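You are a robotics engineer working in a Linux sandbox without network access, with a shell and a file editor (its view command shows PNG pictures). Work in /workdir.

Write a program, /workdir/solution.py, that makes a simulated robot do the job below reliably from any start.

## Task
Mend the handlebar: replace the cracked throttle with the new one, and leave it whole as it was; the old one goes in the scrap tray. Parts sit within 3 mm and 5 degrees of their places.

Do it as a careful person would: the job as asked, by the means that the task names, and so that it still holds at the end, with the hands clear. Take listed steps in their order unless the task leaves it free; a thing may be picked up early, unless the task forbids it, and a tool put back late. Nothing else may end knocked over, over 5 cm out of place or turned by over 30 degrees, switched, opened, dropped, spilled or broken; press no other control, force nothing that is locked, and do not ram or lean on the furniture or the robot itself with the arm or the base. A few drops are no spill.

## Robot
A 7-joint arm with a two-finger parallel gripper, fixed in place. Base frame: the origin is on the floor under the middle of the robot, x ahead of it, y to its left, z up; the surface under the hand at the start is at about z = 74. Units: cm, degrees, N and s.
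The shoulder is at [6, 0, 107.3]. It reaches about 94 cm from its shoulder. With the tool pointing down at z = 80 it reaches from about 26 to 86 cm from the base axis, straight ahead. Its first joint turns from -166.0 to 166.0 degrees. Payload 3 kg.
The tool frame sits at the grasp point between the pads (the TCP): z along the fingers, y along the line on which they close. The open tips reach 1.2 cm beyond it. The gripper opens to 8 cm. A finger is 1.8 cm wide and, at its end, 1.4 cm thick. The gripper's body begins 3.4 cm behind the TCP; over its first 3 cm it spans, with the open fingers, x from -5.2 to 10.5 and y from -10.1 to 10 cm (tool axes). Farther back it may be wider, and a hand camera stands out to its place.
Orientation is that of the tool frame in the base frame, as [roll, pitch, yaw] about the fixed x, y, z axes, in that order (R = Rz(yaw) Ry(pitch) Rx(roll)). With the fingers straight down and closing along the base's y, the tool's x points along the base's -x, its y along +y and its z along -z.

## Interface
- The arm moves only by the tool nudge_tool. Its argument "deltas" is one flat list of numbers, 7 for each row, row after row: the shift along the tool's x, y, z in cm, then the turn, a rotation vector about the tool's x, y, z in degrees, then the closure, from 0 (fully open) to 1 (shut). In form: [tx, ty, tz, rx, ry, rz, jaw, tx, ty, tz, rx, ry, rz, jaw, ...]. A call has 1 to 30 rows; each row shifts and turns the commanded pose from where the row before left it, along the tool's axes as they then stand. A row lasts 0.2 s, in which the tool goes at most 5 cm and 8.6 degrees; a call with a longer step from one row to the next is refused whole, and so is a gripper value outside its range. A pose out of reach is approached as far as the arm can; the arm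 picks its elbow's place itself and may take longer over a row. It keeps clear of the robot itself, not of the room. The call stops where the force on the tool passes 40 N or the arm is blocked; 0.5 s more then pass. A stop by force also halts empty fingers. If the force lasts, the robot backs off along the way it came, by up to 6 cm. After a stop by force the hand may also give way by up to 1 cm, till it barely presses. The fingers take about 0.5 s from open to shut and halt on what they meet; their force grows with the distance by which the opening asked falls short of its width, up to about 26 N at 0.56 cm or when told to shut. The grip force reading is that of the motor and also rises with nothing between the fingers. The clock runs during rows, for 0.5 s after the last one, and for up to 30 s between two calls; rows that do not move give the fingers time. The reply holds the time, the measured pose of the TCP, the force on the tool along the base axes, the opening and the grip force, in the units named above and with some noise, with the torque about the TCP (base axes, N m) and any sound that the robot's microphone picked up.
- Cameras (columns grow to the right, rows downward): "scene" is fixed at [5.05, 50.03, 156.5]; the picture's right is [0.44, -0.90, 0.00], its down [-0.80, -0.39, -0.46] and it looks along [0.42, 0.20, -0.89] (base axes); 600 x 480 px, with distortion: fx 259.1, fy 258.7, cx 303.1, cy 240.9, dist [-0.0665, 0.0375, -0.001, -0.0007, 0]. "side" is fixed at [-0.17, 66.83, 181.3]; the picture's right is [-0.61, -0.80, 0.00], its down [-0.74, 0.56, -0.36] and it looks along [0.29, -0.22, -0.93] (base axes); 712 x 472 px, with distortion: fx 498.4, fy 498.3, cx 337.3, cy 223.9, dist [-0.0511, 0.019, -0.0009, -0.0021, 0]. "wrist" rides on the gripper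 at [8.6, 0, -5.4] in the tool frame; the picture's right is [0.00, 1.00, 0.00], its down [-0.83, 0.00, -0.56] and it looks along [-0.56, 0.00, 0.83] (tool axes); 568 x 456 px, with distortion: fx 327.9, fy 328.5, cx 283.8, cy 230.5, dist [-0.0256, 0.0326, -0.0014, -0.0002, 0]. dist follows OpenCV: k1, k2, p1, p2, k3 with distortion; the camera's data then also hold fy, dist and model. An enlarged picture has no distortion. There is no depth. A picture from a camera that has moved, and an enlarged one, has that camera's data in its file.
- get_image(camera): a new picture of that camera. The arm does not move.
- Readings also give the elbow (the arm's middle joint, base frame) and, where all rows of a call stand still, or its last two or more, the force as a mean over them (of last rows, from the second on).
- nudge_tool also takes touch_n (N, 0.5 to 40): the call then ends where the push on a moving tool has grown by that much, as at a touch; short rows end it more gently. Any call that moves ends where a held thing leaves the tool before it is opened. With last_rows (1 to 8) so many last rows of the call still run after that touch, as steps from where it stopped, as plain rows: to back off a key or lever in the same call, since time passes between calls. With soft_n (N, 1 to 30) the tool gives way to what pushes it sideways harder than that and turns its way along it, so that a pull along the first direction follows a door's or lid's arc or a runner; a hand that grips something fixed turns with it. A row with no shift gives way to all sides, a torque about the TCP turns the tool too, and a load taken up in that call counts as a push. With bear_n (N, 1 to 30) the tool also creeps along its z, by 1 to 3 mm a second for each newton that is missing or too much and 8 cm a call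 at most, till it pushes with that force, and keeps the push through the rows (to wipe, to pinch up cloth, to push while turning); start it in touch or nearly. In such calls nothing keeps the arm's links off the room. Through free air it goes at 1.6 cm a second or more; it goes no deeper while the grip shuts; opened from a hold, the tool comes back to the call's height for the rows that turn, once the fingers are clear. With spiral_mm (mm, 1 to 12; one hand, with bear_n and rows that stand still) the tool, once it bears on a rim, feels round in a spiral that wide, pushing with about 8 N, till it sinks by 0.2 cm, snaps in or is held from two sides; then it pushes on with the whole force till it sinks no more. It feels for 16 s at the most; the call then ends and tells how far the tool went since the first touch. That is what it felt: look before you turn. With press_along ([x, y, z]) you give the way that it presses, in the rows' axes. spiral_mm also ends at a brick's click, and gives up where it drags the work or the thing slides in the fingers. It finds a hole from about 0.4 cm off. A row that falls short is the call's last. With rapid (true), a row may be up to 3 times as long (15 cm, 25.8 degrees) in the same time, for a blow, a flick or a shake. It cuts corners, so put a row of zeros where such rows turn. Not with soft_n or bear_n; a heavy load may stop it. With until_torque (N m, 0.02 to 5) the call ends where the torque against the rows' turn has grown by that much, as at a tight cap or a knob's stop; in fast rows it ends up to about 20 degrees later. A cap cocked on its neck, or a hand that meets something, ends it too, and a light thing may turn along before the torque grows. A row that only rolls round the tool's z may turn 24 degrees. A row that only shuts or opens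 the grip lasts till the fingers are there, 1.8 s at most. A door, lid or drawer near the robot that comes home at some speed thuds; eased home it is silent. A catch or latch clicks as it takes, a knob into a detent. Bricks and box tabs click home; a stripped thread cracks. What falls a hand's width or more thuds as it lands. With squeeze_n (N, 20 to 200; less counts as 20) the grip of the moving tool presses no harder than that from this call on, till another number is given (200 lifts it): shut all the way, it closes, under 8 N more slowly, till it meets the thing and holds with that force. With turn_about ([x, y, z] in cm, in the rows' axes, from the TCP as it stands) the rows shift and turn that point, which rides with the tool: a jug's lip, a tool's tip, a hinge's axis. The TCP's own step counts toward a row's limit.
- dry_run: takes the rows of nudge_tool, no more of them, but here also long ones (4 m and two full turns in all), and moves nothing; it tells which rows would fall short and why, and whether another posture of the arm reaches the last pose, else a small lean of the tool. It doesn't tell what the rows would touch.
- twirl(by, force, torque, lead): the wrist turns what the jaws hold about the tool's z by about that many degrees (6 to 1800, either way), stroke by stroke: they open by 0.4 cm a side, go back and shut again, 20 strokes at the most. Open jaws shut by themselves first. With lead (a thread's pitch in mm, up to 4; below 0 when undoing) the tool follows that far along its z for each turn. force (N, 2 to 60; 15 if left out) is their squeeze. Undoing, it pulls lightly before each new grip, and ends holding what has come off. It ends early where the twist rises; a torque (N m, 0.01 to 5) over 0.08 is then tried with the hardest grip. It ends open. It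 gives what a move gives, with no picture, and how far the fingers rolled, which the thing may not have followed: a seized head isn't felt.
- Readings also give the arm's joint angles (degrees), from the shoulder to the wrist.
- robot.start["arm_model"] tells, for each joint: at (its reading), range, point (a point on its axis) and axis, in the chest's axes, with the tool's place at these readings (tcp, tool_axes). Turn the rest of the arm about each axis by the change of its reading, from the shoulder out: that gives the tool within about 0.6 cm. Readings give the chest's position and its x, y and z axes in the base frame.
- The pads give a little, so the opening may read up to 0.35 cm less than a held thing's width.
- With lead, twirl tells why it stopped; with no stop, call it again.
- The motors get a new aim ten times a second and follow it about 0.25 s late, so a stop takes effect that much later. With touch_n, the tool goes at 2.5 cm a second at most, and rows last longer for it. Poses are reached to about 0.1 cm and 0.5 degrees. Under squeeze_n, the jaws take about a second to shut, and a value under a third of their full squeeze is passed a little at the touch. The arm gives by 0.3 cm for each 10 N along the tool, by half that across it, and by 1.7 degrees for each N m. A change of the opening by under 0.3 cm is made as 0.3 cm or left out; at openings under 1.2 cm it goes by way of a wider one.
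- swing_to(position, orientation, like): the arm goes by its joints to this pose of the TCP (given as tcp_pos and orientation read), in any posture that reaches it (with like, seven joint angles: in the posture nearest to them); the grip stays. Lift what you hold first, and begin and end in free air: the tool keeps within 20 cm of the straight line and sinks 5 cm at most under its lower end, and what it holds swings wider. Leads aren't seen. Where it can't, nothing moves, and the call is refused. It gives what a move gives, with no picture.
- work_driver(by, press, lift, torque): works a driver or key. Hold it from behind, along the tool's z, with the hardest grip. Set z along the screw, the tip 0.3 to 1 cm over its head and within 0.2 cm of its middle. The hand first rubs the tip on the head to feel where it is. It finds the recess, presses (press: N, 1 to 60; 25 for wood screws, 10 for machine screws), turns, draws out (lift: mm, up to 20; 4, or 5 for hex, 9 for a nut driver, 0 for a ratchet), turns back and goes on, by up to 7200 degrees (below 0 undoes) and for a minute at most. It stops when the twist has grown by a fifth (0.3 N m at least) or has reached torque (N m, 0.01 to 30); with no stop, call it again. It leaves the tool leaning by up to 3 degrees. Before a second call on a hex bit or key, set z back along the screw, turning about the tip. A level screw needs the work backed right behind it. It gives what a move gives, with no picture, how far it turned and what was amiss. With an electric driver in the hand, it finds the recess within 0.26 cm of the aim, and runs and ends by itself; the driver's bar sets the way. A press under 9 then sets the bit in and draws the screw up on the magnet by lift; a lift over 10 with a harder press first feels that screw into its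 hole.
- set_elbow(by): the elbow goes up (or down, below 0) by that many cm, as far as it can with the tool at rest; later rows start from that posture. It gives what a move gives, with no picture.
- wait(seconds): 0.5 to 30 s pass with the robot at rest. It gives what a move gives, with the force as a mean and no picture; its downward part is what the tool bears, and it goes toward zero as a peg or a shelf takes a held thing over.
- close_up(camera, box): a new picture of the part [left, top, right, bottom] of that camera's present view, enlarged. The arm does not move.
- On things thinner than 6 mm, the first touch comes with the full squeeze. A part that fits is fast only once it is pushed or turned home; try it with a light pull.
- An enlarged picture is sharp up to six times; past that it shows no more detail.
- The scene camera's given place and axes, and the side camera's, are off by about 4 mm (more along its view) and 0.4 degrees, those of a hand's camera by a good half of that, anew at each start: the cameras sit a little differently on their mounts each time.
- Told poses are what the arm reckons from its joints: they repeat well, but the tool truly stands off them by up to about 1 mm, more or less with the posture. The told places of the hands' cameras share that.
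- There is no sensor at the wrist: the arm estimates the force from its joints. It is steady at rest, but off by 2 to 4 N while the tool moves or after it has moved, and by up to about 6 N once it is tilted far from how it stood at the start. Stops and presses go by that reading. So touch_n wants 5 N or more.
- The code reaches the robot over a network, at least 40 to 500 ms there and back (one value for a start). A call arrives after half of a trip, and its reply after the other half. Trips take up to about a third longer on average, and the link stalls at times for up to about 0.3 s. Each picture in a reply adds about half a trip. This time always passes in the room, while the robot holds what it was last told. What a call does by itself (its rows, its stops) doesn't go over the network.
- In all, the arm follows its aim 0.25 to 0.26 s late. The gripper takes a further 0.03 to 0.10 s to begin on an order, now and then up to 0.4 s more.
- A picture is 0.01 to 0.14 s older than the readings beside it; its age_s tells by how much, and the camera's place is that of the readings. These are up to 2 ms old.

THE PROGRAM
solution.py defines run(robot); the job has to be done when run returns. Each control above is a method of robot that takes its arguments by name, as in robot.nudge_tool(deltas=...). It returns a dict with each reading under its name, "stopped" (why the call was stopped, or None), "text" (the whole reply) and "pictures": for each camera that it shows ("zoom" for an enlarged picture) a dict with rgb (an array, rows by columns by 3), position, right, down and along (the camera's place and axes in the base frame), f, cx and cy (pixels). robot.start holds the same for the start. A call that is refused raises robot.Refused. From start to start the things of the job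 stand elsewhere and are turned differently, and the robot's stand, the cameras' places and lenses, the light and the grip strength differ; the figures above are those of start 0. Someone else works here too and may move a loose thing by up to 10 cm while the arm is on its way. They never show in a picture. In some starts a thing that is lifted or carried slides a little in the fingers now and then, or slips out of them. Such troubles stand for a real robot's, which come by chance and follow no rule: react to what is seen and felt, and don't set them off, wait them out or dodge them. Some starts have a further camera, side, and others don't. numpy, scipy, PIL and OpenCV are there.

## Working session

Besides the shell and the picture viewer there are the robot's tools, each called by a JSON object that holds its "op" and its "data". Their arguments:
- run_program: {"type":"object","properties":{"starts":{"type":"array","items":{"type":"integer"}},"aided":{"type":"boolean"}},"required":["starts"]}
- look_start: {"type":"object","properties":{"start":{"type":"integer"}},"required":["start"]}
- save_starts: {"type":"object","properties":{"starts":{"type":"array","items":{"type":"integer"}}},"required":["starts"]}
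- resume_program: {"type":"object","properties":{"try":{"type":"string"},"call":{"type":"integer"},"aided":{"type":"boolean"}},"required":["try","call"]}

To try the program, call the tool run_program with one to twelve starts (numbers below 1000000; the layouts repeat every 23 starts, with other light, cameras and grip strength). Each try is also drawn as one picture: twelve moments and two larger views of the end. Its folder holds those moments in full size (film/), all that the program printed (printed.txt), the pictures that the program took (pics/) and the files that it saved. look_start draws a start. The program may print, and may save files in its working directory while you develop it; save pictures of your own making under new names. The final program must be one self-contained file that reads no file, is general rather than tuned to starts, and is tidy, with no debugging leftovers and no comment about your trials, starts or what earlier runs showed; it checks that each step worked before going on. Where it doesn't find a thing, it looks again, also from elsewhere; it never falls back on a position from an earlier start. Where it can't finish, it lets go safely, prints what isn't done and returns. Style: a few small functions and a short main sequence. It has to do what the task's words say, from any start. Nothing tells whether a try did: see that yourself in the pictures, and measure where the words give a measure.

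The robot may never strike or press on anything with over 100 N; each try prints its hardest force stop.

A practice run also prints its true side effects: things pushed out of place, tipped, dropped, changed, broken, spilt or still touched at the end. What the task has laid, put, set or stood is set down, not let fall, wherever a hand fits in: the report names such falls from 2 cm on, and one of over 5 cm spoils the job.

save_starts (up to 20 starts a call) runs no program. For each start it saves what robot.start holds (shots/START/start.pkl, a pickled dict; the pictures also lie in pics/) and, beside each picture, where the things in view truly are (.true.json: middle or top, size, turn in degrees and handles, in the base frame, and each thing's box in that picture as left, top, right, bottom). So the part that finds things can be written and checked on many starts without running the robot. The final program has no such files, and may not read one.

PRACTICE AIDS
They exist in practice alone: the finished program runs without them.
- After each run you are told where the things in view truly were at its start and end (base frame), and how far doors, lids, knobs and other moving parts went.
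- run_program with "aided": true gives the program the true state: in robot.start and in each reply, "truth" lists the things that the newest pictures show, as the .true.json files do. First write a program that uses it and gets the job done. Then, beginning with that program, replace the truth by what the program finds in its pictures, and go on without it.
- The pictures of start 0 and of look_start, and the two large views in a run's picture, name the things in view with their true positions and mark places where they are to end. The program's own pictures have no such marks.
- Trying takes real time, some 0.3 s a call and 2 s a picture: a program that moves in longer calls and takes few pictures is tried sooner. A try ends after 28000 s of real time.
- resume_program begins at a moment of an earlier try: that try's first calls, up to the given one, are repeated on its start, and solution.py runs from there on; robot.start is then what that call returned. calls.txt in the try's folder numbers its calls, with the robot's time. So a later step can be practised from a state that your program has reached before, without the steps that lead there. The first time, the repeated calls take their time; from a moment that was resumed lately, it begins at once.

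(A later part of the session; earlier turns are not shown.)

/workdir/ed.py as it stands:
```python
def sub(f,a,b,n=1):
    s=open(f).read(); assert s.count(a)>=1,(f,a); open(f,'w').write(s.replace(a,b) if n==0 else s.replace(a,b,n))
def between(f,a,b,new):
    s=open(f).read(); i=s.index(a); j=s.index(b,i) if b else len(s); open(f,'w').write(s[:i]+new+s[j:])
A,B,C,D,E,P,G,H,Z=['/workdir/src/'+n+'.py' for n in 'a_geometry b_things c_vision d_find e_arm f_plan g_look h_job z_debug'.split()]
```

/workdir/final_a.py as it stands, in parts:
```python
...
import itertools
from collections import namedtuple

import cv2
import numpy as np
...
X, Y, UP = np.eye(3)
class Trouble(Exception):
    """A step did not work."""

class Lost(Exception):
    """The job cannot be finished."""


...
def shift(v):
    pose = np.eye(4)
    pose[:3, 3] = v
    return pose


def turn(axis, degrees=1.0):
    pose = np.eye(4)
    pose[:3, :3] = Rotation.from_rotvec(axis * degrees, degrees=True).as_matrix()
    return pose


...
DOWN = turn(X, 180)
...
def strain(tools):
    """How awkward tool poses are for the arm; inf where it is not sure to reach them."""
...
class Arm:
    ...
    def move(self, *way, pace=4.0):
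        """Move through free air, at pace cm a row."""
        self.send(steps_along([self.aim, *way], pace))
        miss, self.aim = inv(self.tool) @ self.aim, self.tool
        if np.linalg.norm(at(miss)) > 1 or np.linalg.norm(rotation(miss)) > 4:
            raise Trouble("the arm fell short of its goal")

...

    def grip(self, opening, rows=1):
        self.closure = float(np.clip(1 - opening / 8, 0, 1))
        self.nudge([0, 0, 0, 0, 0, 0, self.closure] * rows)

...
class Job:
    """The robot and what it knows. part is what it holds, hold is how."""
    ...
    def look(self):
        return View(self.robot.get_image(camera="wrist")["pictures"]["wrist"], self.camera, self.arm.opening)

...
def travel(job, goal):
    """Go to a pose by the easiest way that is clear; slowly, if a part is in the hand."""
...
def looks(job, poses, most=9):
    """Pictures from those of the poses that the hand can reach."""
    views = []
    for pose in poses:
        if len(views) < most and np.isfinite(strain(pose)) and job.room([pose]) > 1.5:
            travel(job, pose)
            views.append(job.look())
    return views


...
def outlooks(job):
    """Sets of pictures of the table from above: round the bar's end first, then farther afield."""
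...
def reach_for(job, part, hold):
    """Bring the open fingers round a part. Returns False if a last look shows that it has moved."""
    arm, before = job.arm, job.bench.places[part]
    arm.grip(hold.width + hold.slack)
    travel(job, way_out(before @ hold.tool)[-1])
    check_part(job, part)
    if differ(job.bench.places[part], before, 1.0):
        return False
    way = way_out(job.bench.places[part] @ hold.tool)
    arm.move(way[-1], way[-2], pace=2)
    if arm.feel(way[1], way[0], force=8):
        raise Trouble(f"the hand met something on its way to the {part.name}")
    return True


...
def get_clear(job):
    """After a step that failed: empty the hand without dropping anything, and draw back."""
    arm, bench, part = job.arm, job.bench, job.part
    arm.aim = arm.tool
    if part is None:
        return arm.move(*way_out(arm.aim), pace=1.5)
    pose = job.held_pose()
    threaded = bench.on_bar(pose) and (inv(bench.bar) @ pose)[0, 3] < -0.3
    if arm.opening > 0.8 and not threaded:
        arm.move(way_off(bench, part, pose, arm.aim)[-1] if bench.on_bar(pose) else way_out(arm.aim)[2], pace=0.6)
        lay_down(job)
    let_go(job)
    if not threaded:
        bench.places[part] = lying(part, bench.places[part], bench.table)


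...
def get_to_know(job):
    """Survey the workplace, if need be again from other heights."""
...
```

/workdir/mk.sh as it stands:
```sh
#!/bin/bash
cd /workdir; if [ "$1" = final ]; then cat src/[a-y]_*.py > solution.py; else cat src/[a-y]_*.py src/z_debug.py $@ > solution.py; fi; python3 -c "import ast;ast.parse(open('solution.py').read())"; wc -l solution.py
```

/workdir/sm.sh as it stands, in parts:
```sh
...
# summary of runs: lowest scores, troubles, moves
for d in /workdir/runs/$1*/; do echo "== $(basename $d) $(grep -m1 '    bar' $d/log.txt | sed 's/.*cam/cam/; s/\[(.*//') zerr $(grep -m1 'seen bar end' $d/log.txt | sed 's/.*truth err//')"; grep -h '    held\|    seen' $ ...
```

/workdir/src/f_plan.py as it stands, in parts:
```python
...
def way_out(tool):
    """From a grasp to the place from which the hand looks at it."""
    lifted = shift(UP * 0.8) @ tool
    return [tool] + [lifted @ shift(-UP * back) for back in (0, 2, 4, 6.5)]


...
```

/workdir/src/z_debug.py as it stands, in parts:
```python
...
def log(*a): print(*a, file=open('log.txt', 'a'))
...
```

{"op": "run_program", "data": {"starts": [83,70,58,55], "aided": true}}

```text
start 83: the program ran to its end; ended at 113 s after 47 calls; force stops 0; side effects: none; picture: runs/044_start83/film.png
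truly, at the start (base frame, cm): new throttle middle [18.1, 46.4, 77.3], turned -8.0 degrees; spacer collar middle [29.2, 56.6, 84.5], turned 90.0 degrees; half grip middle [33.2, 56.6, 84.5], turned 180.0 degrees; bar end cap middle [36.7, 56.6, 84.5], turned 180.0 degrees; cracked throttle middle [25.2, 56.6, 84.5], turned 0.0 degrees; scrap tray top [23.9, 60.2, 74.4], turned -25.0 degrees; parts rest middle [29.3, 44.8, 75.0], turned -8.0 degrees; scrap tray middle [23.9, 60.2, 75.5], turned -25.0 degrees
truly, at the end (base frame, cm): new throttle middle [18.1, 46.4, 77.3], turned -8.0 degrees; spacer collar middle [29.2, 56.6, 84.5], turned 90.0 degrees; half grip middle [33.2, 56.6, 84.5], turned 180.0 degrees; bar end cap middle [36.7, 56.6, 84.5], turned 180.0 degrees; cracked throttle middle [25.2, 56.6, 84.5], turned 0.0 degrees; scrap tray top [23.9, 60.2, 74.4], turned -25.0 degrees; parts rest middle [29.3, 44.8, 75.0], turned -8.0 degrees; scrap tray middle [23.9, 60.2, 75.5], turned -25.0 degrees; leaflet middle [24.7, 83.9, 87.3], turned 8.0 degrees

start 70: the program ran to its end; ended at 144 s after 51 calls; force stops 0; side effects: none; picture: runs/044_start70/film.png
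truly, at the start (base frame, cm): new throttle middle [48.9, -31.3, 77.3], turned -128.0 degrees; spacer collar middle [51.2, -50.0, 84.5], turned -45.0 degrees; half grip middle [48.4, -52.9, 84.5], turned 45.0 degrees; bar end cap middle [45.9, -55.4, 84.5], turned 45.0 degrees; cracked throttle middle [54.0, -47.2, 84.5], turned -135.0 degrees; scrap tray top [59.7, -48.8, 74.4], turned -72.0 degrees; parts rest middle [41.9, -40.1, 75.0], turned -128.0 degrees
truly, at the end (base frame, cm): new throttle middle [48.9, -31.3, 77.3], turned -128.0 degrees; spacer collar middle [51.2, -50.0, 84.5], turned -45.0 degrees; half grip middle [48.4, -52.9, 84.5], turned 45.0 degrees; bar end cap middle [45.9, -55.4, 84.5], turned 45.0 degrees; cracked throttle middle [54.0, -47.2, 84.5], turned -135.0 degrees; parts rest middle [41.9, -40.1, 75.0], turned -128.0 degrees; scrap tray middle [59.7, -48.8, 75.5], turned -72.0 degrees; leaflet middle [71.1, -71.4, 87.3], turned -136.0 degrees

start 58: the program ran to its end; ended at 138 s after 51 calls; force stops 0; side effects: none; picture: runs/044_start58/film.png
truly, at the start (base frame, cm): new throttle middle [34.6, 36.3, 77.3], turned -35.0 degrees; spacer collar middle [46.5, 40.6, 84.5], turned 45.0 degrees; half grip middle [49.3, 37.8, 84.5], turned 135.0 degrees; bar end cap middle [51.8, 35.3, 84.5], turned 135.0 degrees; cracked throttle middle [43.7, 43.4, 84.5], turned -45.0 degrees; scrap tray top [19.2, 46.0, 74.4], turned -45.0 degrees; scrap tray middle [19.2, 46.0, 75.5], turned -45.0 degrees
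truly, at the end (base frame, cm): new throttle middle [34.6, 36.3, 77.3], turned -35.0 degrees; spacer collar middle [46.5, 40.6, 84.5], turned 45.0 degrees; half grip middle [49.3, 37.8, 84.5], turned 135.0 degrees; bar end cap middle [51.8, 35.3, 84.5], turned 135.0 degrees; cracked throttle middle [43.7, 43.4, 84.5], turned -45.0 degrees; scrap tray top [19.2, 46.0, 74.4], turned -45.0 degrees; parts rest middle [43.9, 29.8, 75.0], turned -35.0 degrees; leaflet middle [70.8, 47.4, 87.3], turned -33.0 degrees

start 55: the program ran to its end; ended at 127 s after 47 calls; force stops 0; side effects: none; picture: runs/044_start55/film.png
truly, at the start (base frame, cm): new throttle middle [37.3, 17.5, 77.3], turned -41.0 degrees; spacer collar middle [53.6, 26.5, 84.5], turned 45.0 degrees; half grip middle [56.4, 23.6, 84.5], turned 135.0 degrees; bar end cap middle [58.9, 21.1, 84.5], turned 135.0 degrees; cracked throttle middle [50.8, 29.3, 84.5], turned -45.0 degrees; scrap tray top [53.6, 31.8, 74.4], turned 155.0 degrees; parts rest middle [45.9, 10.1, 75.0], turned -41.0 degrees; scrap tray middle [53.6, 31.8, 75.5], turned 155.0 degrees
truly, at the end (base frame, cm): new throttle middle [37.3, 17.5, 77.3], turned -41.0 degrees; spacer collar middle [53.6, 26.5, 84.5], turned 45.0 degrees; half grip middle [56.4, 23.6, 84.5], turned 135.0 degrees; bar end cap middle [58.9, 21.1, 84.5], turned 135.0 degrees; cracked throttle middle [50.8, 29.3, 84.5], turned -45.0 degrees; scrap tray top [53.6, 31.8, 74.4], turned 155.0 degrees; parts rest middle [45.9, 10.1, 75.0], turned -41.0 degrees; scrap tray middle [53.6, 31.8, 75.5], turned 155.0 degrees; leaflet middle [73.5, 45.5, 87.3], turned -47.0 degrees
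```

```bash
cd /workdir && head -1 runs/044_start83/log.txt | cut -c1-1200; for s in 83 70 58 55; do echo "== $s"; grep '^  #\|LOW\|HIGH\|TROU' runs/044_start$s/log.txt | sed 's/.* q \[/[/; s/\].*/]/; s/  */ /g' | tr '\n' ' ' | sed 's/LOW/\nLOW/g' | cut -c1-520; echo; done
```

```text
{'at': [69.27, -11.3, 0.45, 133.19, 0.09, 58.13, 69.69], 'range': [[-164.0, 164.0], [-99.0, 99.0], [-164.0, 164.0], [6.0, 174.0], [-164.0, 164.0], [-33.0, 179.0], [-209.0, 119.0]], 'point': [[6.0, 0.0, 0.0], [6.0, 0.0, 0.0], [3.81, -5.79, 30.99], [6.61, 1.8, 32.6], [19.45, 36.46, 19.33], [19.45, 36.46, 19.33], [22.51, 44.71, 8.62]], 'axis': [[0.0, 0.0, 1.0], [-0.9352, 0.354, 0.0], [-0.0694, -0.1833, 0.9806], [-0.938, 0.3468, -0.0016], [0.2952, 0.7961, -0.5282], [-0.9377, 0.3475, -0.0003], [0.0001, -0.0004, -1.0]], 'slides': [False, False, False, False, False, False, False], 'tcp': [22.51, 44.7, -1.38], 'tool_axes': [[-1.0, 0.0005, -0.0001], [0.0005, 1.0, -0.0004], [0.0001, -0.0004, -1.0]]}
== 83
[ 68 -14 1 127 0 67 70] [ 68 -33 -16 142 -9 70 8] [ 83 -12 -13 130 -3 62 -18] [ 73 5 -20 111 -9 80 -33] [ 66 15 -15 106 4 60 -131] [ 75 21 -12 108 5 51 -119] [ 69 20 -3 110 -1 46 -158] [ 64 17 -8 118 33 46 -101] [ 77 8 -12 136 31 20 -53] [ 84 28 -22 96 15 72 11] 
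LOW [ 71 43 -21 93 19 48 -9] HIGH [ 87 -14 -16 131 -4 62 -17] [ 77 4 -23 112 -10 80 -33] [ 70 14 -19 107 5 60 -131] 
LOW [ 66 35 -22 108 18 41 -118] HIGH [ 94 -14 -23 131 -6 62 -15] [ 84 4 -30 112 -9 80 -33] [ 75 14 -24 106 7 61 -132] 
LOW [ 65 35 -19 106 16 41 -160] HIGH [ 94 -14 -23 131 -6 62 -15] [ 84 4 -30 112 -9 80 -33] [ 75 14 -24 106 6 61 -132] 
LOW [ 70 35 -16 106 15 41 -148] HIGH [ 96 -14 -25 131 -7 62 -14] [ 86 5 -32 112 -8 80 -34] [ 76 14 -26 107 6 60 -132] 
LOW [ 80 41 -29 100 26 46 -71] HIGH [108 -17 -36 131 -11 62 -12] [ 98 6 -44 112 -7 80 -35] [ 84 15 -34 106 9 61 -134] 
LOW [ 81 32 -34 118 29 39 -118] HIGH [111 -17 -39 131 -12 62 -11] [101 6 -48 112 -7 80 -35] [ 88 16 -39 106 11 61 -135] 
LOW [101 48 -54 108 50 52 28] HIGH [115 -18 -42 131 -14 63 -10] [110 7 -58 112 -6 80 -36] [ 90 17 -41 106 12 62 -136] 

== 70
[ 2 -31 -49 131 -24 72 -35] [-13 -38 -31 142 -20 73 18] [ -2 3 -40 115 2 63 2] [-14 12 -47 106 4 84 -18] [ -31 18 -34 104 11 61 -114] [ -27 33 -29 94 18 58 -106] [ -32 31 -21 95 10 53 -146] [-31 22 -27 114 43 41 -86] [ -8 20 -40 126 37 21 -32] [-21 44 -42 80 36 81 21] 
LOW [-28 52 -43 89 40 55 -1] HIGH [ 11 0 -53 116 0 63 4] [ -1 14 -61 106 7 85 -20] [ -22 19 -43 105 14 62 -116] 
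LOW [ -31 38 -40 112 35 43 -108] HIGH [ 28 2 -69 116 2 64 2] [ 6 18 -70 107 11 86 -24] [ -17 20 -49 105 17 63 -117] 
LOW [ -34 37 -35 109 30 43 -149] HIGH [ 41 3 -83 116 3 63 2] [ 7 20 -72 106 12 86 -25] [ -16 20 -50 105 16 62 -117] 
LOW [ -28 42 -36 101 32 48 -138] HIGH [ 44 12 -89 116 13 65 -6] [ 8 21 -74 106 13 86 -26] [ -15 21 -52 105 18 63 -118] 
LOW [-22 50 -47 97 44 53 -61] HIGH [ 44 21 -92 115 23 67 -13] [ 10 25 -77 106 16 88 -28] [ -14 21 -53 105 18 63 -118] 
LOW [ -18 36 -48 120 41 41 -103] HIGH [ 43 23 -92 115 25 68 -15] [ 10 26 -78 106 17 88 -29] [ -13 22 -54 105 19 63 -119] 
LOW [ -44 27 -20 120 16 36 -209] HIGH [-10 1 -31 116 0 64 3] [-21 9 -39 107 1 85 -15] [ -31 16 -33 105 10 62 -113] 
LOW [-17 45 -50 108 45 49 52] HIGH [ 12 1 -54 116 0 63 3] [ 0 14 -62 107 7 85 -20] [ -22 19 -44 104 14 63 -116] 

== 58
[ 49 -26 42 131 18 70 82] [ 46 -32 3 142 2 69 -2] [ 45 -15 8 134 2 61 7] [ 36 -10 -2 128 -4 81 -10] [ 37 -2 -8 127 -1 55 -105] [ 48 13 -7 120 2 47 -96] [ 44 13 -1 120 -4 44 -134] [ 39 5 -2 137 35 30 -83] [ 46 1 -2 149 3 10 -4] [ 49 18 -8 110 13 64 33] 
LOW [ 40 27 -12 118 10 36 15] HIGH [ 56 -16 -3 134 -2 62 10] [ 47 -11 -13 128 -5 82 -8] [ 48 -4 -19 128 -2 56 -105] 
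LOW [ 45 18 -23 135 14 29 -97] HIGH [ 64 -16 -10 134 -3 62 11] [ 55 -11 -20 128 -7 82 -7] [ 56 -4 -27 128 -2 56 -104] 
LOW [ 51 20 -27 133 18 30 -143] HIGH [ 70 -17 -16 134 -5 62 12] [ 61 -12 -25 127 -8 82 -6] [ 66 -4 -36 128 -4 56 -104] 
LOW [ 60 25 -29 126 21 34 -133] HIGH [ 83 -18 -27 134 -9 62 16] [ 76 -14 -39 128 -11 83 -4] [ 84 -6 -54 128 -6 56 -102] 
LOW [ 76 34 -48 122 40 40 -62] HIGH [107 -25 -49 133 -21 65 25] [103 -24 -62 127 -21 86 6] [120 -43 -80 125 -46 71 -73] 
LOW [ 128 -39 -109 139 -59 44 -36] HIGH [113 -29 -54 133 -25 67 28] [108 -30 -66 127 -25 88 10] [123 -51 -79 123 -52 78 -69] 
LOW [ 124 -69 -99 134 -80 69 -150] HIGH [122 -34 -60 132 -31 70 33] [115 -38 -69 126 -32 92 17] [126 -62 -77 122 -60 85 -65] 
LOW [ 143 -38 -118 130 -53 43 115] HIGH [132 -47 -65 131 -43 78 42] [122 -52 -70 124 -40 100 26] [129 -74 -74 122 -67 95 -61] 

== 55
[ 26 -26 1 138 0 68 26] [ 43 -32 6 142 4 69 -3] [ 36 -24 -2 142 -1 63 -11] [ 26 -10 -11 128 -11 79 -25] [ 28 -1 -16 125 -1 56 -122] [ 38 10 -14 124 3 46 -112] [ 35 9 -8 126 -1 41 -152] [ 29 5 -11 135 34 38 -98] [ 33 -3 -6 151 25 14 -41] [ 36 15 -11 114 10 65 20] 
LOW [ 25 30 -12 114 10 38 -1] HIGH [ 39 -24 -4 142 -3 63 -9] [ 30 -10 -14 127 -11 80 -25] [ 31 -1 -19 124 -1 56 -122] 
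LOW [ 26 23 -22 128 16 32 -114] HIGH [ 44 -25 -10 141 -5 63 -7] [ 35 -10 -19 127 -12 80 -25] [ 37 -1 -25 125 -1 56 -122] 
LOW [ 29 23 -22 126 17 33 -158] HIGH [ 46 -25 -11 142 -5 63 -7] [ 37 -10 -21 127 -13 80 -24] [ 38 -1 -26 125 -1 56 -123] 
LOW [ 37 25 -22 124 16 34 -145] HIGH [ 51 -26 -16 142 -8 63 -5] [ 43 -10 -26 127 -14 80 -23] [ 44 -1 -32 124 -1 56 -122] 
LOW [ 48 30 -35 120 28 38 -70] HIGH [ 66 -28 -29 141 -15 65 1] [ 61 -14 -43 127 -17 81 -20] [ 70 -2 -58 124 -2 56 -122] 
LOW [ 58 24 -49 136 35 33 -119] HIGH [ 72 -30 -35 141 -18 66 4] [ 67 -15 -49 127 -19 82 -18] [ 91 -5 -78 125 -6 56 -118] 
LOW [ 78 49 -68 125 62 53 23] HIGH [ 72 -30 -34 141 -19 66 4] [ 68 -16 -49 127 -20 82 -18] [ 90 -4 -77 124 -5 56 -120] 
```

```bash
cd /workdir && cat > x5.py <<'EOF'

def _x(robot):
    job = Job(robot)
    get_to_know(job)
    rng = np.random.default_rng(1)
    job.look = lambda: None
    for k in range(12):
        bar = job.bench.bar
        goal = bar @ shift([rng.uniform(6, 14), rng.uniform(-16, 0), 0]) @ turn(UP, rng.uniform(-180, 180)) @ DOWN
        if not np.isfinite(strain(goal)): continue
        log('LOW'); travel(job, goal)
        if k < 4:
            log('ELB')
            try: job.arm.reading = robot.set_elbow(by=30)
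            except robot.Refused as e: log('TROU', e)
        log('HIGH'); next(outlooks(job))
    p = job.arm.reading['tcp_pos']; q = job.arm.reading['joint angles']
    like = [float(np.degrees(np.arctan2(p[1], p[0] - 6))), 0, 0, 120, 0, 60, -45]
    log('SWING')
    job.arm.reading = robot.swing_to(position=p, orientation=job.arm.reading['orientation'], like=like)
_run = _x
EOF
./mk.sh x5.py
```

```text
1369 solution.py
```

{"op": "run_program", "data": {"starts": [70,58], "aided": true}}

```text
start 70: the program ran to its end; ended at 212 s after 73 calls; force stops 0; side effects: none; picture: runs/045_start70/film.png
truly, at the start (base frame, cm): new throttle middle [48.9, -31.3, 77.3], turned -128.0 degrees; spacer collar middle [51.2, -50.0, 84.5], turned -45.0 degrees; half grip middle [48.4, -52.9, 84.5], turned 45.0 degrees; bar end cap middle [45.9, -55.4, 84.5], turned 45.0 degrees; cracked throttle middle [54.0, -47.2, 84.5], turned -135.0 degrees; scrap tray top [59.7, -48.8, 74.4], turned -72.0 degrees; parts rest middle [41.9, -40.1, 75.0], turned -128.0 degrees
truly, at the end (base frame, cm): new throttle middle [48.9, -31.3, 77.3], turned -128.0 degrees; spacer collar middle [51.2, -50.0, 84.5], turned -45.0 degrees; half grip middle [48.4, -52.9, 84.5], turned 45.0 degrees; bar end cap middle [45.9, -55.4, 84.5], turned 45.0 degrees; cracked throttle middle [54.0, -47.2, 84.5], turned -135.0 degrees; parts rest middle [41.9, -40.1, 75.0], turned -128.0 degrees; scrap tray middle [59.7, -48.8, 75.5], turned -72.0 degrees; leaflet middle [71.1, -71.4, 87.3], turned -136.0 degrees

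start 58: the program ran to its end; ended at 205 s after 73 calls; force stops 0; side effects: none; picture: runs/045_start58/film.png
truly, at the start (base frame, cm): new throttle middle [34.6, 36.3, 77.3], turned -35.0 degrees; spacer collar middle [46.5, 40.6, 84.5], turned 45.0 degrees; half grip middle [49.3, 37.8, 84.5], turned 135.0 degrees; bar end cap middle [51.8, 35.3, 84.5], turned 135.0 degrees; cracked throttle middle [43.7, 43.4, 84.5], turned -45.0 degrees; scrap tray top [19.2, 46.0, 74.4], turned -45.0 degrees; scrap tray middle [19.2, 46.0, 75.5], turned -45.0 degrees
truly, at the end (base frame, cm): new throttle middle [34.6, 36.3, 77.3], turned -35.0 degrees; spacer collar middle [46.5, 40.6, 84.5], turned 45.0 degrees; half grip middle [49.3, 37.8, 84.5], turned 135.0 degrees; bar end cap middle [51.8, 35.3, 84.5], turned 135.0 degrees; cracked throttle middle [43.7, 43.4, 84.5], turned -45.0 degrees; scrap tray top [19.2, 46.0, 74.4], turned -45.0 degrees; parts rest middle [43.9, 29.8, 75.0], turned -35.0 degrees; leaflet middle [70.8, 47.4, 87.3], turned -33.0 degrees
```

```bash
cd /workdir && for s in 70 58; do echo "== $s"; grep '^  #\|LOW\|HIGH\|TROU\|ELB\|SWING' runs/045_start$s/log.txt | sed 's/.* q \[/[/; s/\].*/]/; s/  */ /g' | tr '\n' ' ' | sed 's/LOW/\nLOW/g' | cut -c1-520; echo; grep -A1 -m2 'ELB' runs/045_start$s/log.txt | cut -c1-330; grep -B1 -A3 SWING runs/045_start$s/log.txt | cut -c1-330; done
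```

```text
== 70
[ 2 -31 -49 131 -24 72 -35] [-13 -38 -31 142 -20 73 18] [ -2 3 -41 115 3 63 1] [-14 12 -47 106 4 83 -18] [ -31 19 -34 104 11 62 -114] [ -27 32 -29 95 17 58 -106] [ -32 31 -21 95 10 52 -146] [-31 22 -27 114 43 41 -86] [ -8 20 -40 126 37 21 -32] [-21 44 -43 80 36 81 22] 
LOW [-30 52 -42 89 40 55 -1] ELB [-44 44 -22 90 20 49 9] HIGH [-23 1 -18 116 -1 63 4] [-32 8 -26 106 -1 85 -14] [ -43 15 -20 105 5 61 -110] 
LOW [-48 32 -21 113 17 39 -96] ELB [-69 30 0 113 -1 37 -85] HIGH [-44 0 3 116 0 63 4] [-52 8 -6 106 -3 85 -12] [ -62 14 1 105 -1 61 -106] 
LOW [ -68 31 1 111 -1 38 -129] ELB [ -68 31 1 111 -1 38 -129] HIGH [-40 1 -2 115 0 64 4] [-48 8 -10 106 -3 85 -12] [ -59 14 -2 105 0 61 -107] 
LOW [ -60 36 0 103 0 42 -119] ELB [ -60 35 0 103 0 42 -118] HIGH [-34 0 -7 116 0 63 4] [-42 8 -16 106 -2 85 -13] [ -51 14 -11 106 3 61 -108] 
LOW [-47 39 -16 99 14 44 -44] HIGH [-24 0 -17 116 0 63 4] [-33 8 -26 106 -1 85 -14] [ -44 15 -19 105 5 61 -110] 
LOW [-45 26 -21 122 16 34 -87] HIGH [-19 1 -23 115 0 64 4] [-29 9 -31 106 0 85 -15] [ -40 15 -24 105 6 62 -111] 
LOW [ -55 26 -8 120 6 35 -203] HIGH [-23 0 -19 116 0 63 4] [-32 8 -27 106 -1 85 -14] [ -42 15 -20 105 5 61 -110] 
LOW [-24 40 -42 110 37 45 56] HIGH [ -4 1 -38 116 0 64 3] [-16 10 -45 107 2 85 -16] [ -28 16 -36 105 10 61 -114] 
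LOW [ -43 42 -26 97 24 47 -140] HIGH [ 7 1 -48 116 1 64 3] [ -5 13 -57 106 5 85 -19] [ -24 18 -41 105 13 62 -115] 
LOW [ -6 45 -60 119 54 49 47] HIGH [ 40 5 -83 116 5 64 0] [ 7 20 -72 106 12 86 -24] [ -15 21 -51 105 18 63 -118] 
LOW [ -31 29 -35 122 28 37 -175] HIGH [ 27 2 -69 115 2 64 2] [ 6 18 -70 106 10 86 -24] [ -17 20 -49 104 16 63 -117] 
LOW [-14 59 -63 100 60 62 60] [-14 60 -63 99 61 62 66] HIGH [ 42 18 -90 115 20 67 -11] [ 10 24 -77 106 16 87 -28] [ -15 21 -52 105 19 63 -118] SWING [-104 20 48 104 -17 63 -95] 

ELB
  #21 41s tcp [10.07 -0.71  0.05] err [-0.06 -0.01  0.05] F [-1.  1.  3.] op 8.01 0.1 q [-44  44 -22  90  20  49   9] {'by': 30} ['out of reach, approached as far as the arm can: row 1']
--
ELB
  #26 54s tcp [ 13.7  -10.98  -0.04] err [ 0.01 -0.03 -0.01] F [ 2. -0.  3.] op 8.01 0.1 q [-69  30   0 113  -1  37 -85] {'by': 30} ['out of reach, approached as far as the arm can: row 1']
  #72 208s tcp [ 6.86 -7.93 19.3 ] err [-0.06  0.06 -0.06] F [ 0. -0.  2.] op 8.01 0.0 q [ -15   21  -52  105   19   63 -118]  
SWING
  #73 212s tcp [ 6.86 -7.89 19.27] err [-0.01  0.04 -0.03] F [0. 0. 2.] op 8.01 0.1 q [-104   20   48  104  -17   63  -95] {'position': [35.58, -54.41, 103.84], 'orientation': [179.8, -0.2, -135.2], 'like': [-61.46928285896444, 0, 0, 120, 0, 60, -45]} 
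== 58
[ 49 -26 42 131 18 70 82] [ 46 -32 3 142 2 69 -2] [ 45 -15 7 133 2 62 7] [ 36 -10 -3 128 -4 80 -10] [ 38 -3 -8 128 -1 55 -106] [ 48 13 -7 120 2 47 -96] [ 44 13 -1 120 -4 44 -135] [ 39 5 -2 137 35 30 -82] [ 46 0 -2 148 3 11 -4] [ 49 18 -9 110 13 64 33] 
LOW [ 40 27 -12 118 10 35 15] ELB [ 40 27 -12 118 10 35 15] HIGH [ 56 -16 -3 134 -1 62 9] [ 47 -11 -12 128 -6 82 -8] [ 48 -4 -19 128 -2 55 -104] 
LOW [ 45 18 -23 135 14 29 -97] ELB [ 46 18 -23 136 14 29 -97] HIGH [ 64 -16 -10 134 -3 62 11] [ 55 -11 -20 128 -7 82 -8] [ 56 -4 -27 128 -3 56 -104] 
LOW [ 50 20 -26 133 17 31 -142] ELB [ 50 20 -26 133 17 30 -142] HIGH [ 70 -16 -15 134 -5 62 12] [ 63 -12 -28 128 -8 82 -6] [ 65 -4 -36 128 -4 55 -104] 
LOW [ 61 25 -29 126 21 34 -132] ELB [ 51 23 -19 127 13 32 -127] HIGH [ 65 -16 -11 134 -3 62 11] [ 58 -12 -23 128 -7 82 -7] [ 60 -4 -30 128 -4 56 -104] 
LOW [ 61 27 -32 123 25 36 -52] HIGH [ 84 -18 -29 134 -10 62 16] [ 78 -14 -41 128 -11 83 -2] [ 88 -6 -57 128 -7 56 -101] 
LOW [ 77 19 -49 142 30 29 -98] HIGH [ 93 -20 -37 133 -13 64 19] [ 89 -18 -51 128 -15 84 0] [111 -19 -78 127 -22 59 -90] 
LOW [ 133 -41 -110 136 -60 46 -158] HIGH [ 94 -20 -37 134 -14 63 20] [ 90 -18 -52 128 -15 84 1] [112 -21 -79 126 -24 60 -89] 
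LOW [ 156 -27 -131 132 -37 35 105] HIGH [119 -33 -58 133 -30 69 32] [113 -36 -68 126 -30 91 15] [125 -59 -78 123 -58 83 -66] 
LOW [ 134 -70 -103 117 -77 70 -83] HIGH [129 -43 -64 131 -40 76 40] [120 -48 -71 125 -38 97 22] [128 -70 -75 122 -66 92 -62] 
LOW [ 133 -34 -113 140 -54 39 118] HIGH [131 -46 -65 131 -42 77 41] [121 -50 -70 125 -39 99 24] [129 -72 -74 122 -67 93 -62] 
LOW [ 117 -80 -95 137 -87 80 -106] HIGH [135 -52 -66 130 -47 82 45] [124 -56 -70 124 -43 103 28] [130 -77 -73 122 -70 98 -60] 
LOW [ 153 -32 -130 126 -39 40 119] [ 164 -27 -141 126 -29 35 119] HIGH [117 -30 -57 132 -28 68 30] [110 -33 -67 126 -27 89 13] [124 -56 -78 123 -56 81 -67] SWING [ 75 -5 -45 128 -5 56 -102] 

ELB
  #21 39s tcp [10.04 -0.77 -0.  ] err [ 0.02  0.02 -0.01] F [ 0. -1.  0.] op 7.99 0.1 q [ 40  27 -12 118  10  35  15] {'by': 30} ['out of reach, approached as far as the arm can: row 1']
--
ELB
  #26 52s tcp [ 13.66 -11.13   0.02] err [-0.03 -0.01  0.03] F [ 1. -0.  0.] op 7.99 0.1 q [ 46  18 -23 136  14  29 -97] {'by': 30} ['out of reach, approached as far as the arm can: row 1']
  #72 202s tcp [ 6.93 -7.98 19.31] err [-0.04 -0.04 -0.05] F [-1. -1.  1.] op 7.99 0.0 q [124 -56 -78 123 -56  81 -67]  
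SWING
  #73 204s tcp [ 6.92 -7.93 19.27] err [-0.01  0.05 -0.04] F [-1. -1.  1.] op 7.99 0.0 q [  75   -5  -45  128   -5   56 -102] {'position': [51.03, 24.91, 103.85], 'orientation': [179.8, -0.5, -45.1], 'like': [28.950787919737067, 0, 0, 120, 0, 60, -45]} 
```

```bash
cd /workdir && python3 - <<'EOF'
from ed import *
sub(A,'''class Lost(Exception):''','''class OutOfReach(Trouble):
    """The arm has stopped short of where it was sent."""


class Lost(Exception):''')
sub(A,"from collections import namedtuple\n","from collections import namedtuple\nfrom contextlib import suppress\n")
sub(E,'raise Trouble("the arm fell short of its goal")','raise OutOfReach("the arm fell short of its goal")')
sub(E,'''    def grip(self, opening, rows=1):''','''    def raise_elbow(self):
        """The elbow creeps sideways as the hand turns to and fro. Set it upright before the shoulder winds up."""
        if 25 < abs(self.reading["joint angles"][2]) < 90:
            with suppress(self.robot.Refused):
                self.reading = self.robot.set_elbow(by=30)

    def grip(self, opening, rows=1):''')
sub(G,'''            travel(job, pose)
            views.append(job.look())''','''            with suppress(OutOfReach):
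                travel(job, pose)
            job.arm.raise_elbow()
            views.append(job.look())''')
sub(H,'''    travel(job, way_out(before @ hold.tool)[-1])
    check_part''','''    travel(job, way_out(before @ hold.tool)[-1])
    arm.raise_elbow()
    check_part''')
sub(H,'''    if part is None:
        return arm.move(*way_out(arm.aim), pace=1.5)
''','''    if part is None:
        with suppress(OutOfReach):
            arm.move(*way_out(arm.aim), pace=1.5)
        return
''')
EOF
cat > x5.py <<'EOF'

def _x(robot):
    job = Job(robot)
    get_to_know(job)
    rng = np.random.default_rng(1)
    job.look = lambda: None
    for k in range(12):
        bar = job.bench.bar
        goal = bar @ shift([rng.uniform(6, 14), rng.uniform(-16, 0), 0]) @ turn(UP, rng.uniform(-180, 180)) @ DOWN
        if not np.isfinite(strain(goal)): continue
        log('LOW'); travel(job, goal); job.arm.raise_elbow()
        log('HIGH'); next(outlooks(job))
_run = _x
EOF
./mk.sh x5.py
```

```text
1377 solution.py
```

{"op": "run_program", "data": {"starts": [70,58,55,83], "aided": true}}

```text
start 70: the program ran to its end; ended at 242 s after 96 calls; force stops 0; side effects: none; picture: runs/046_start70/film.png
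truly, at the start (base frame, cm): new throttle middle [48.9, -31.3, 77.3], turned -128.0 degrees; spacer collar middle [51.2, -50.0, 84.5], turned -45.0 degrees; half grip middle [48.4, -52.9, 84.5], turned 45.0 degrees; bar end cap middle [45.9, -55.4, 84.5], turned 45.0 degrees; cracked throttle middle [54.0, -47.2, 84.5], turned -135.0 degrees; scrap tray top [59.7, -48.8, 74.4], turned -72.0 degrees; parts rest middle [41.9, -40.1, 75.0], turned -128.0 degrees
truly, at the end (base frame, cm): new throttle middle [48.9, -31.3, 77.3], turned -128.0 degrees; spacer collar middle [51.2, -50.0, 84.5], turned -45.0 degrees; half grip middle [48.4, -52.9, 84.5], turned 45.0 degrees; bar end cap middle [45.9, -55.4, 84.5], turned 45.0 degrees; cracked throttle middle [54.0, -47.2, 84.5], turned -135.0 degrees; parts rest middle [41.9, -40.1, 75.0], turned -128.0 degrees; scrap tray middle [59.7, -48.8, 75.5], turned -72.0 degrees; leaflet middle [71.1, -71.4, 87.3], turned -136.0 degrees

start 58: the program ran to its end; ended at 221 s after 88 calls; force stops 0; side effects: none; picture: runs/046_start58/film.png
truly, at the start (base frame, cm): new throttle middle [34.6, 36.3, 77.3], turned -35.0 degrees; spacer collar middle [46.5, 40.6, 84.5], turned 45.0 degrees; half grip middle [49.3, 37.8, 84.5], turned 135.0 degrees; bar end cap middle [51.8, 35.3, 84.5], turned 135.0 degrees; cracked throttle middle [43.7, 43.4, 84.5], turned -45.0 degrees; scrap tray top [19.2, 46.0, 74.4], turned -45.0 degrees; scrap tray middle [19.2, 46.0, 75.5], turned -45.0 degrees
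truly, at the end (base frame, cm): new throttle middle [34.6, 36.3, 77.3], turned -35.0 degrees; spacer collar middle [46.5, 40.6, 84.5], turned 45.0 degrees; half grip middle [49.3, 37.8, 84.5], turned 135.0 degrees; bar end cap middle [51.8, 35.3, 84.5], turned 135.0 degrees; cracked throttle middle [43.7, 43.4, 84.5], turned -45.0 degrees; scrap tray top [19.2, 46.0, 74.4], turned -45.0 degrees; parts rest middle [43.9, 29.8, 75.0], turned -35.0 degrees; leaflet middle [70.8, 47.4, 87.3], turned -33.0 degrees

start 55: the program ran to its end; ended at 216 s after 83 calls; force stops 0; side effects: none; picture: runs/046_start55/film.png
truly, at the start (base frame, cm): new throttle middle [37.3, 17.5, 77.3], turned -41.0 degrees; spacer collar middle [53.6, 26.5, 84.5], turned 45.0 degrees; half grip middle [56.4, 23.6, 84.5], turned 135.0 degrees; bar end cap middle [58.9, 21.1, 84.5], turned 135.0 degrees; cracked throttle middle [50.8, 29.3, 84.5], turned -45.0 degrees; scrap tray top [53.6, 31.8, 74.4], turned 155.0 degrees; parts rest middle [45.9, 10.1, 75.0], turned -41.0 degrees; scrap tray middle [53.6, 31.8, 75.5], turned 155.0 degrees
truly, at the end (base frame, cm): new throttle middle [37.3, 17.5, 77.3], turned -41.0 degrees; spacer collar middle [53.6, 26.5, 84.5], turned 45.0 degrees; half grip middle [56.4, 23.6, 84.5], turned 135.0 degrees; bar end cap middle [58.9, 21.1, 84.5], turned 135.0 degrees; cracked throttle middle [50.8, 29.3, 84.5], turned -45.0 degrees; scrap tray top [53.6, 31.8, 74.4], turned 155.0 degrees; parts rest middle [45.9, 10.1, 75.0], turned -41.0 degrees; scrap tray middle [53.6, 31.8, 75.5], turned 155.0 degrees; leaflet middle [73.5, 45.5, 87.3], turned -47.0 degrees

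start 83: the program ran to its end; ended at 184 s after 75 calls; force stops 0; side effects: none; picture: runs/046_start83/film.png
truly, at the start (base frame, cm): new throttle middle [18.1, 46.4, 77.3], turned -8.0 degrees; spacer collar middle [29.2, 56.6, 84.5], turned 90.0 degrees; half grip middle [33.2, 56.6, 84.5], turned 180.0 degrees; bar end cap middle [36.7, 56.6, 84.5], turned 180.0 degrees; cracked throttle middle [25.2, 56.6, 84.5], turned 0.0 degrees; scrap tray top [23.9, 60.2, 74.4], turned -25.0 degrees; parts rest middle [29.3, 44.8, 75.0], turned -8.0 degrees; scrap tray middle [23.9, 60.2, 75.5], turned -25.0 degrees
truly, at the end (base frame, cm): new throttle middle [18.1, 46.4, 77.3], turned -8.0 degrees; spacer collar middle [29.2, 56.6, 84.5], turned 90.0 degrees; half grip middle [33.2, 56.6, 84.5], turned 180.0 degrees; bar end cap middle [36.7, 56.6, 84.5], turned 180.0 degrees; cracked throttle middle [25.2, 56.6, 84.5], turned 0.0 degrees; scrap tray top [23.9, 60.2, 74.4], turned -25.0 degrees; parts rest middle [29.3, 44.8, 75.0], turned -8.0 degrees; scrap tray middle [23.9, 60.2, 75.5], turned -25.0 degrees; leaflet middle [24.7, 83.9, 87.3], turned 8.0 degrees
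```

```bash
cd /workdir && for s in 70 58 55 83; do echo "== $s"; grep '^  #\|LOW\|HIGH\|TROU\|ELB\|SWING\|Error' runs/046_start$s/log.txt | sed "s/.* q \[\([^]]*\)\] {'by.*/E[\1]/; s/.* q \[/[/; s/\].*/]/; s/  */ /g; s/\[ */[/; s/\[\([-0-9]* [-0-9]* [-0-9]*\) .*/[\1]/" | tr '\n' ' ' | sed 's/LOW/\nLOW/g' | cut -c1-420; echo; done
```

```text
== 70
[2 -31 -49] [-13 -38 -31] [-2 3 -41] E[-2 3 -41] [-14 13 -47] E[-14 13 -47] [-31 18 -34] E[-31 18 -34] [-27 32 -29] E[-34 31 -20] [-38 30 -13] [-41 21 -16] [-19 17 -29] E[-19 17 -29] [-27 40 -33] E[-30 39 -29] 
LOW [-38 47 -30] E[-43 45 -23] HIGH [-22 0 -20] [-31 8 -28] E[-31 8 -28] [-42 15 -21] 
LOW [-48 32 -21] HIGH [-16 0 -25] E[-16 0 -25] [-26 9 -33] E[-26 9 -33] [-38 15 -26] E[-38 15 -26] 
LOW [-49 32 -18] HIGH [-12 0 -30] E[-12 0 -30] [-22 9 -38] E[-22 9 -38] [-35 15 -29] E[-35 15 -29] 
LOW [-41 38 -21] HIGH [-6 0 -36] E[-6 0 -36] [-13 11 -48] E[-13 11 -48] [-29 17 -36] E[-29 17 -36] 
LOW [-30 44 -36] E[-42 40 -23] HIGH [-15 1 -27] E[-15 1 -27] [-25 9 -35] E[-25 9 -35] [-37 15 -27] E[-37 15 -27] 
LOW [-39 27 -26] E[-48 25 -17] HIGH [-24 0 -18] [-33 8 -26] E[-33 8 -26] [-43 15 -20] 
LOW [-58 26 -5] HIGH [-26 1 -16] [-35 8 -24] [-45 14 -18] 
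LOW [-27 38 -38] E[-42 33 -21] HIGH [-32 0 -10] [-40 8 -18] [-52 14 -10] 
LOW [-61 38 -6] HIGH [-28 1 -14] [-37 8 -22] [-46 14 -17] 
LOW [-26 30 -38] E[-35 27 -29] HIGH [-22 0 -19] [-32 8 -27] E[-32 8 -27] [-42 15 -21] 
LOW [-54 24 -12] HIGH [-23 1 -18] [-32 8 -26] E[-32 8 -26] [-43 15 -20] 
LOW [-28 44 -42] [-28 45 -43] E[-46 37 -21] HIGH [-35 1 -6] [-43 7 -15] [-55 14 -6] 

== 58
[49 -26 42] [46 -32 3] [46 -15 7] [36 -10 -3] [37 -2 -8] [48 13 -7] [44 13 -1] [39 5 -2] [46 1 -2] [50 18 -9] 
LOW [40 28 -12] HIGH [54 -16 0] [47 -11 -13] [48 -4 -19] 
LOW [45 18 -23] HIGH [64 -16 -10] [54 -11 -20] [56 -4 -26] E[56 -4 -26] 
LOW [50 20 -26] E[50 20 -26] HIGH [71 -16 -16] [61 -12 -26] E[61 -12 -26] [66 -4 -37] E[66 -4 -37] 
LOW [61 25 -29] E[50 23 -19] HIGH [67 -16 -13] [58 -12 -23] [59 -4 -30] E[59 -4 -30] 
LOW [62 28 -33] E[55 26 -26] HIGH [72 -17 -18] [65 -12 -30] E[65 -12 -30] [68 -5 -38] E[68 -5 -38] 
LOW [66 15 -39] E[36 12 -12] HIGH [48 -16 6] [38 -11 -4] [40 -3 -11] 
LOW [37 13 -10] HIGH [45 -16 8] [36 -10 -2] [38 -3 -8] 
LOW [47 18 -19] HIGH [64 -16 -10] [55 -11 -20] [56 -4 -27] E[56 -4 -27] 
LOW [49 26 -25] E[36 24 -12] HIGH [54 -16 -1] [45 -11 -11] [46 -4 -17] 
LOW [53 13 -26] E[53 13 -26] HIGH [72 -17 -17] [62 -12 -27] E[62 -12 -27] [68 -4 -38] E[68 -4 -38] 
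LOW [61 14 -35] E[61 14 -35] HIGH [71 -17 -16] [64 -12 -29] E[64 -12 -29] [66 -4 -36] E[66 -4 -36] 
LOW [75 31 -49] [75 33 -50] E[48 23 -23] HIGH [63 -17 -9] [54 -11 -19] [55 -4 -26] E[55 -4 -26] 

== 55
[26 -26 1] [43 -32 6] [35 -24 -2] [26 -10 -11] [28 -1 -16] [34 10 -9] [35 9 -8] [29 5 -11] [33 -3 -6] [35 15 -10] 
LOW [24 29 -12] HIGH [38 -25 -4] [30 -10 -14] [31 -1 -19] 
LOW [27 22 -22] HIGH [44 -25 -10] [35 -10 -19] [36 -1 -25] 
LOW [29 24 -22] HIGH [45 -25 -11] [36 -10 -21] [38 -1 -26] E[38 -1 -26] 
LOW [37 24 -22] HIGH [51 -26 -16] [42 -11 -26] E[42 -11 -26] [44 -1 -32] E[44 -1 -32] 
LOW [48 30 -35] E[39 28 -26] HIGH [55 -26 -20] [47 -11 -30] E[47 -11 -30] [48 -1 -36] E[48 -1 -36] 
LOW [44 20 -37] E[31 17 -24] HIGH [42 -25 -7] [33 -10 -17] [34 -1 -23] 
LOW [48 24 -36] E[39 22 -28] HIGH [55 -26 -20] [47 -11 -31] E[47 -11 -30] [49 -1 -37] E[49 -2 -37] 
LOW [39 32 -32] E[31 30 -24] HIGH [51 -26 -16] [42 -11 -26] E[42 -11 -26] [44 -1 -32] E[44 -1 -32] 
LOW [53 20 -43] E[46 18 -37] HIGH [63 -28 -27] E[54 -26 -19] [46 -11 -30] E[46 -11 -30] [48 -2 -36] E[48 -2 -36] 
LOW [38 18 -31] E[16 16 -10] HIGH [23 -25 10] [14 -10 2] [16 -1 -4] 
LOW [27 25 -18] [28 26 -19] HIGH [45 -25 -10] [36 -10 -20] [37 -1 -26] E[37 -1 -26] 

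== 83
[68 -14 1] [68 -33 -16] [83 -12 -13] [74 5 -19] [66 15 -15] [75 21 -11] [69 20 -3] [67 17 -11] [76 8 -12] [84 28 -22] 
LOW [72 43 -21] HIGH [89 -14 -18] [79 4 -25] [71 14 -20] 
LOW [66 35 -22] HIGH [94 -14 -23] [84 5 -30] E[84 5 -30] [74 14 -23] 
LOW [65 35 -19] HIGH [94 -14 -23] [84 4 -30] E[84 4 -30] [74 14 -24] 
LOW [72 35 -18] HIGH [96 -14 -25] [86 4 -32] E[86 4 -32] [76 14 -25] E[76 14 -25] 
LOW [79 41 -29] E[76 39 -25] HIGH [98 -15 -27] E[98 -14 -27] [88 5 -34] E[88 5 -34] [78 14 -27] E[78 14 -27] 
LOW [76 30 -29] E[69 28 -22] HIGH [87 -14 -17] [77 4 -23] [70 14 -18] 
LOW [90 39 -41] E[58 31 -7] HIGH [62 -14 7] [54 4 1] [45 13 8] 
LOW [46 40 5] HIGH [61 -13 8] [53 4 2] [50 13 3] 
LOW [69 27 -20] HIGH [81 -14 -11] [72 4 -17] [65 13 -14] 
LOW [54 26 -7] HIGH [75 -13 -5] [66 4 -11] [60 13 -8] 
LOW [78 41 -32] [79 42 -33] E[65 38 -17] HIGH [71 -13 -1] [62 4 -7] [58 13 -6] 
```

```bash
cd /workdir && ./mk.sh
```

```text
1364 solution.py
```

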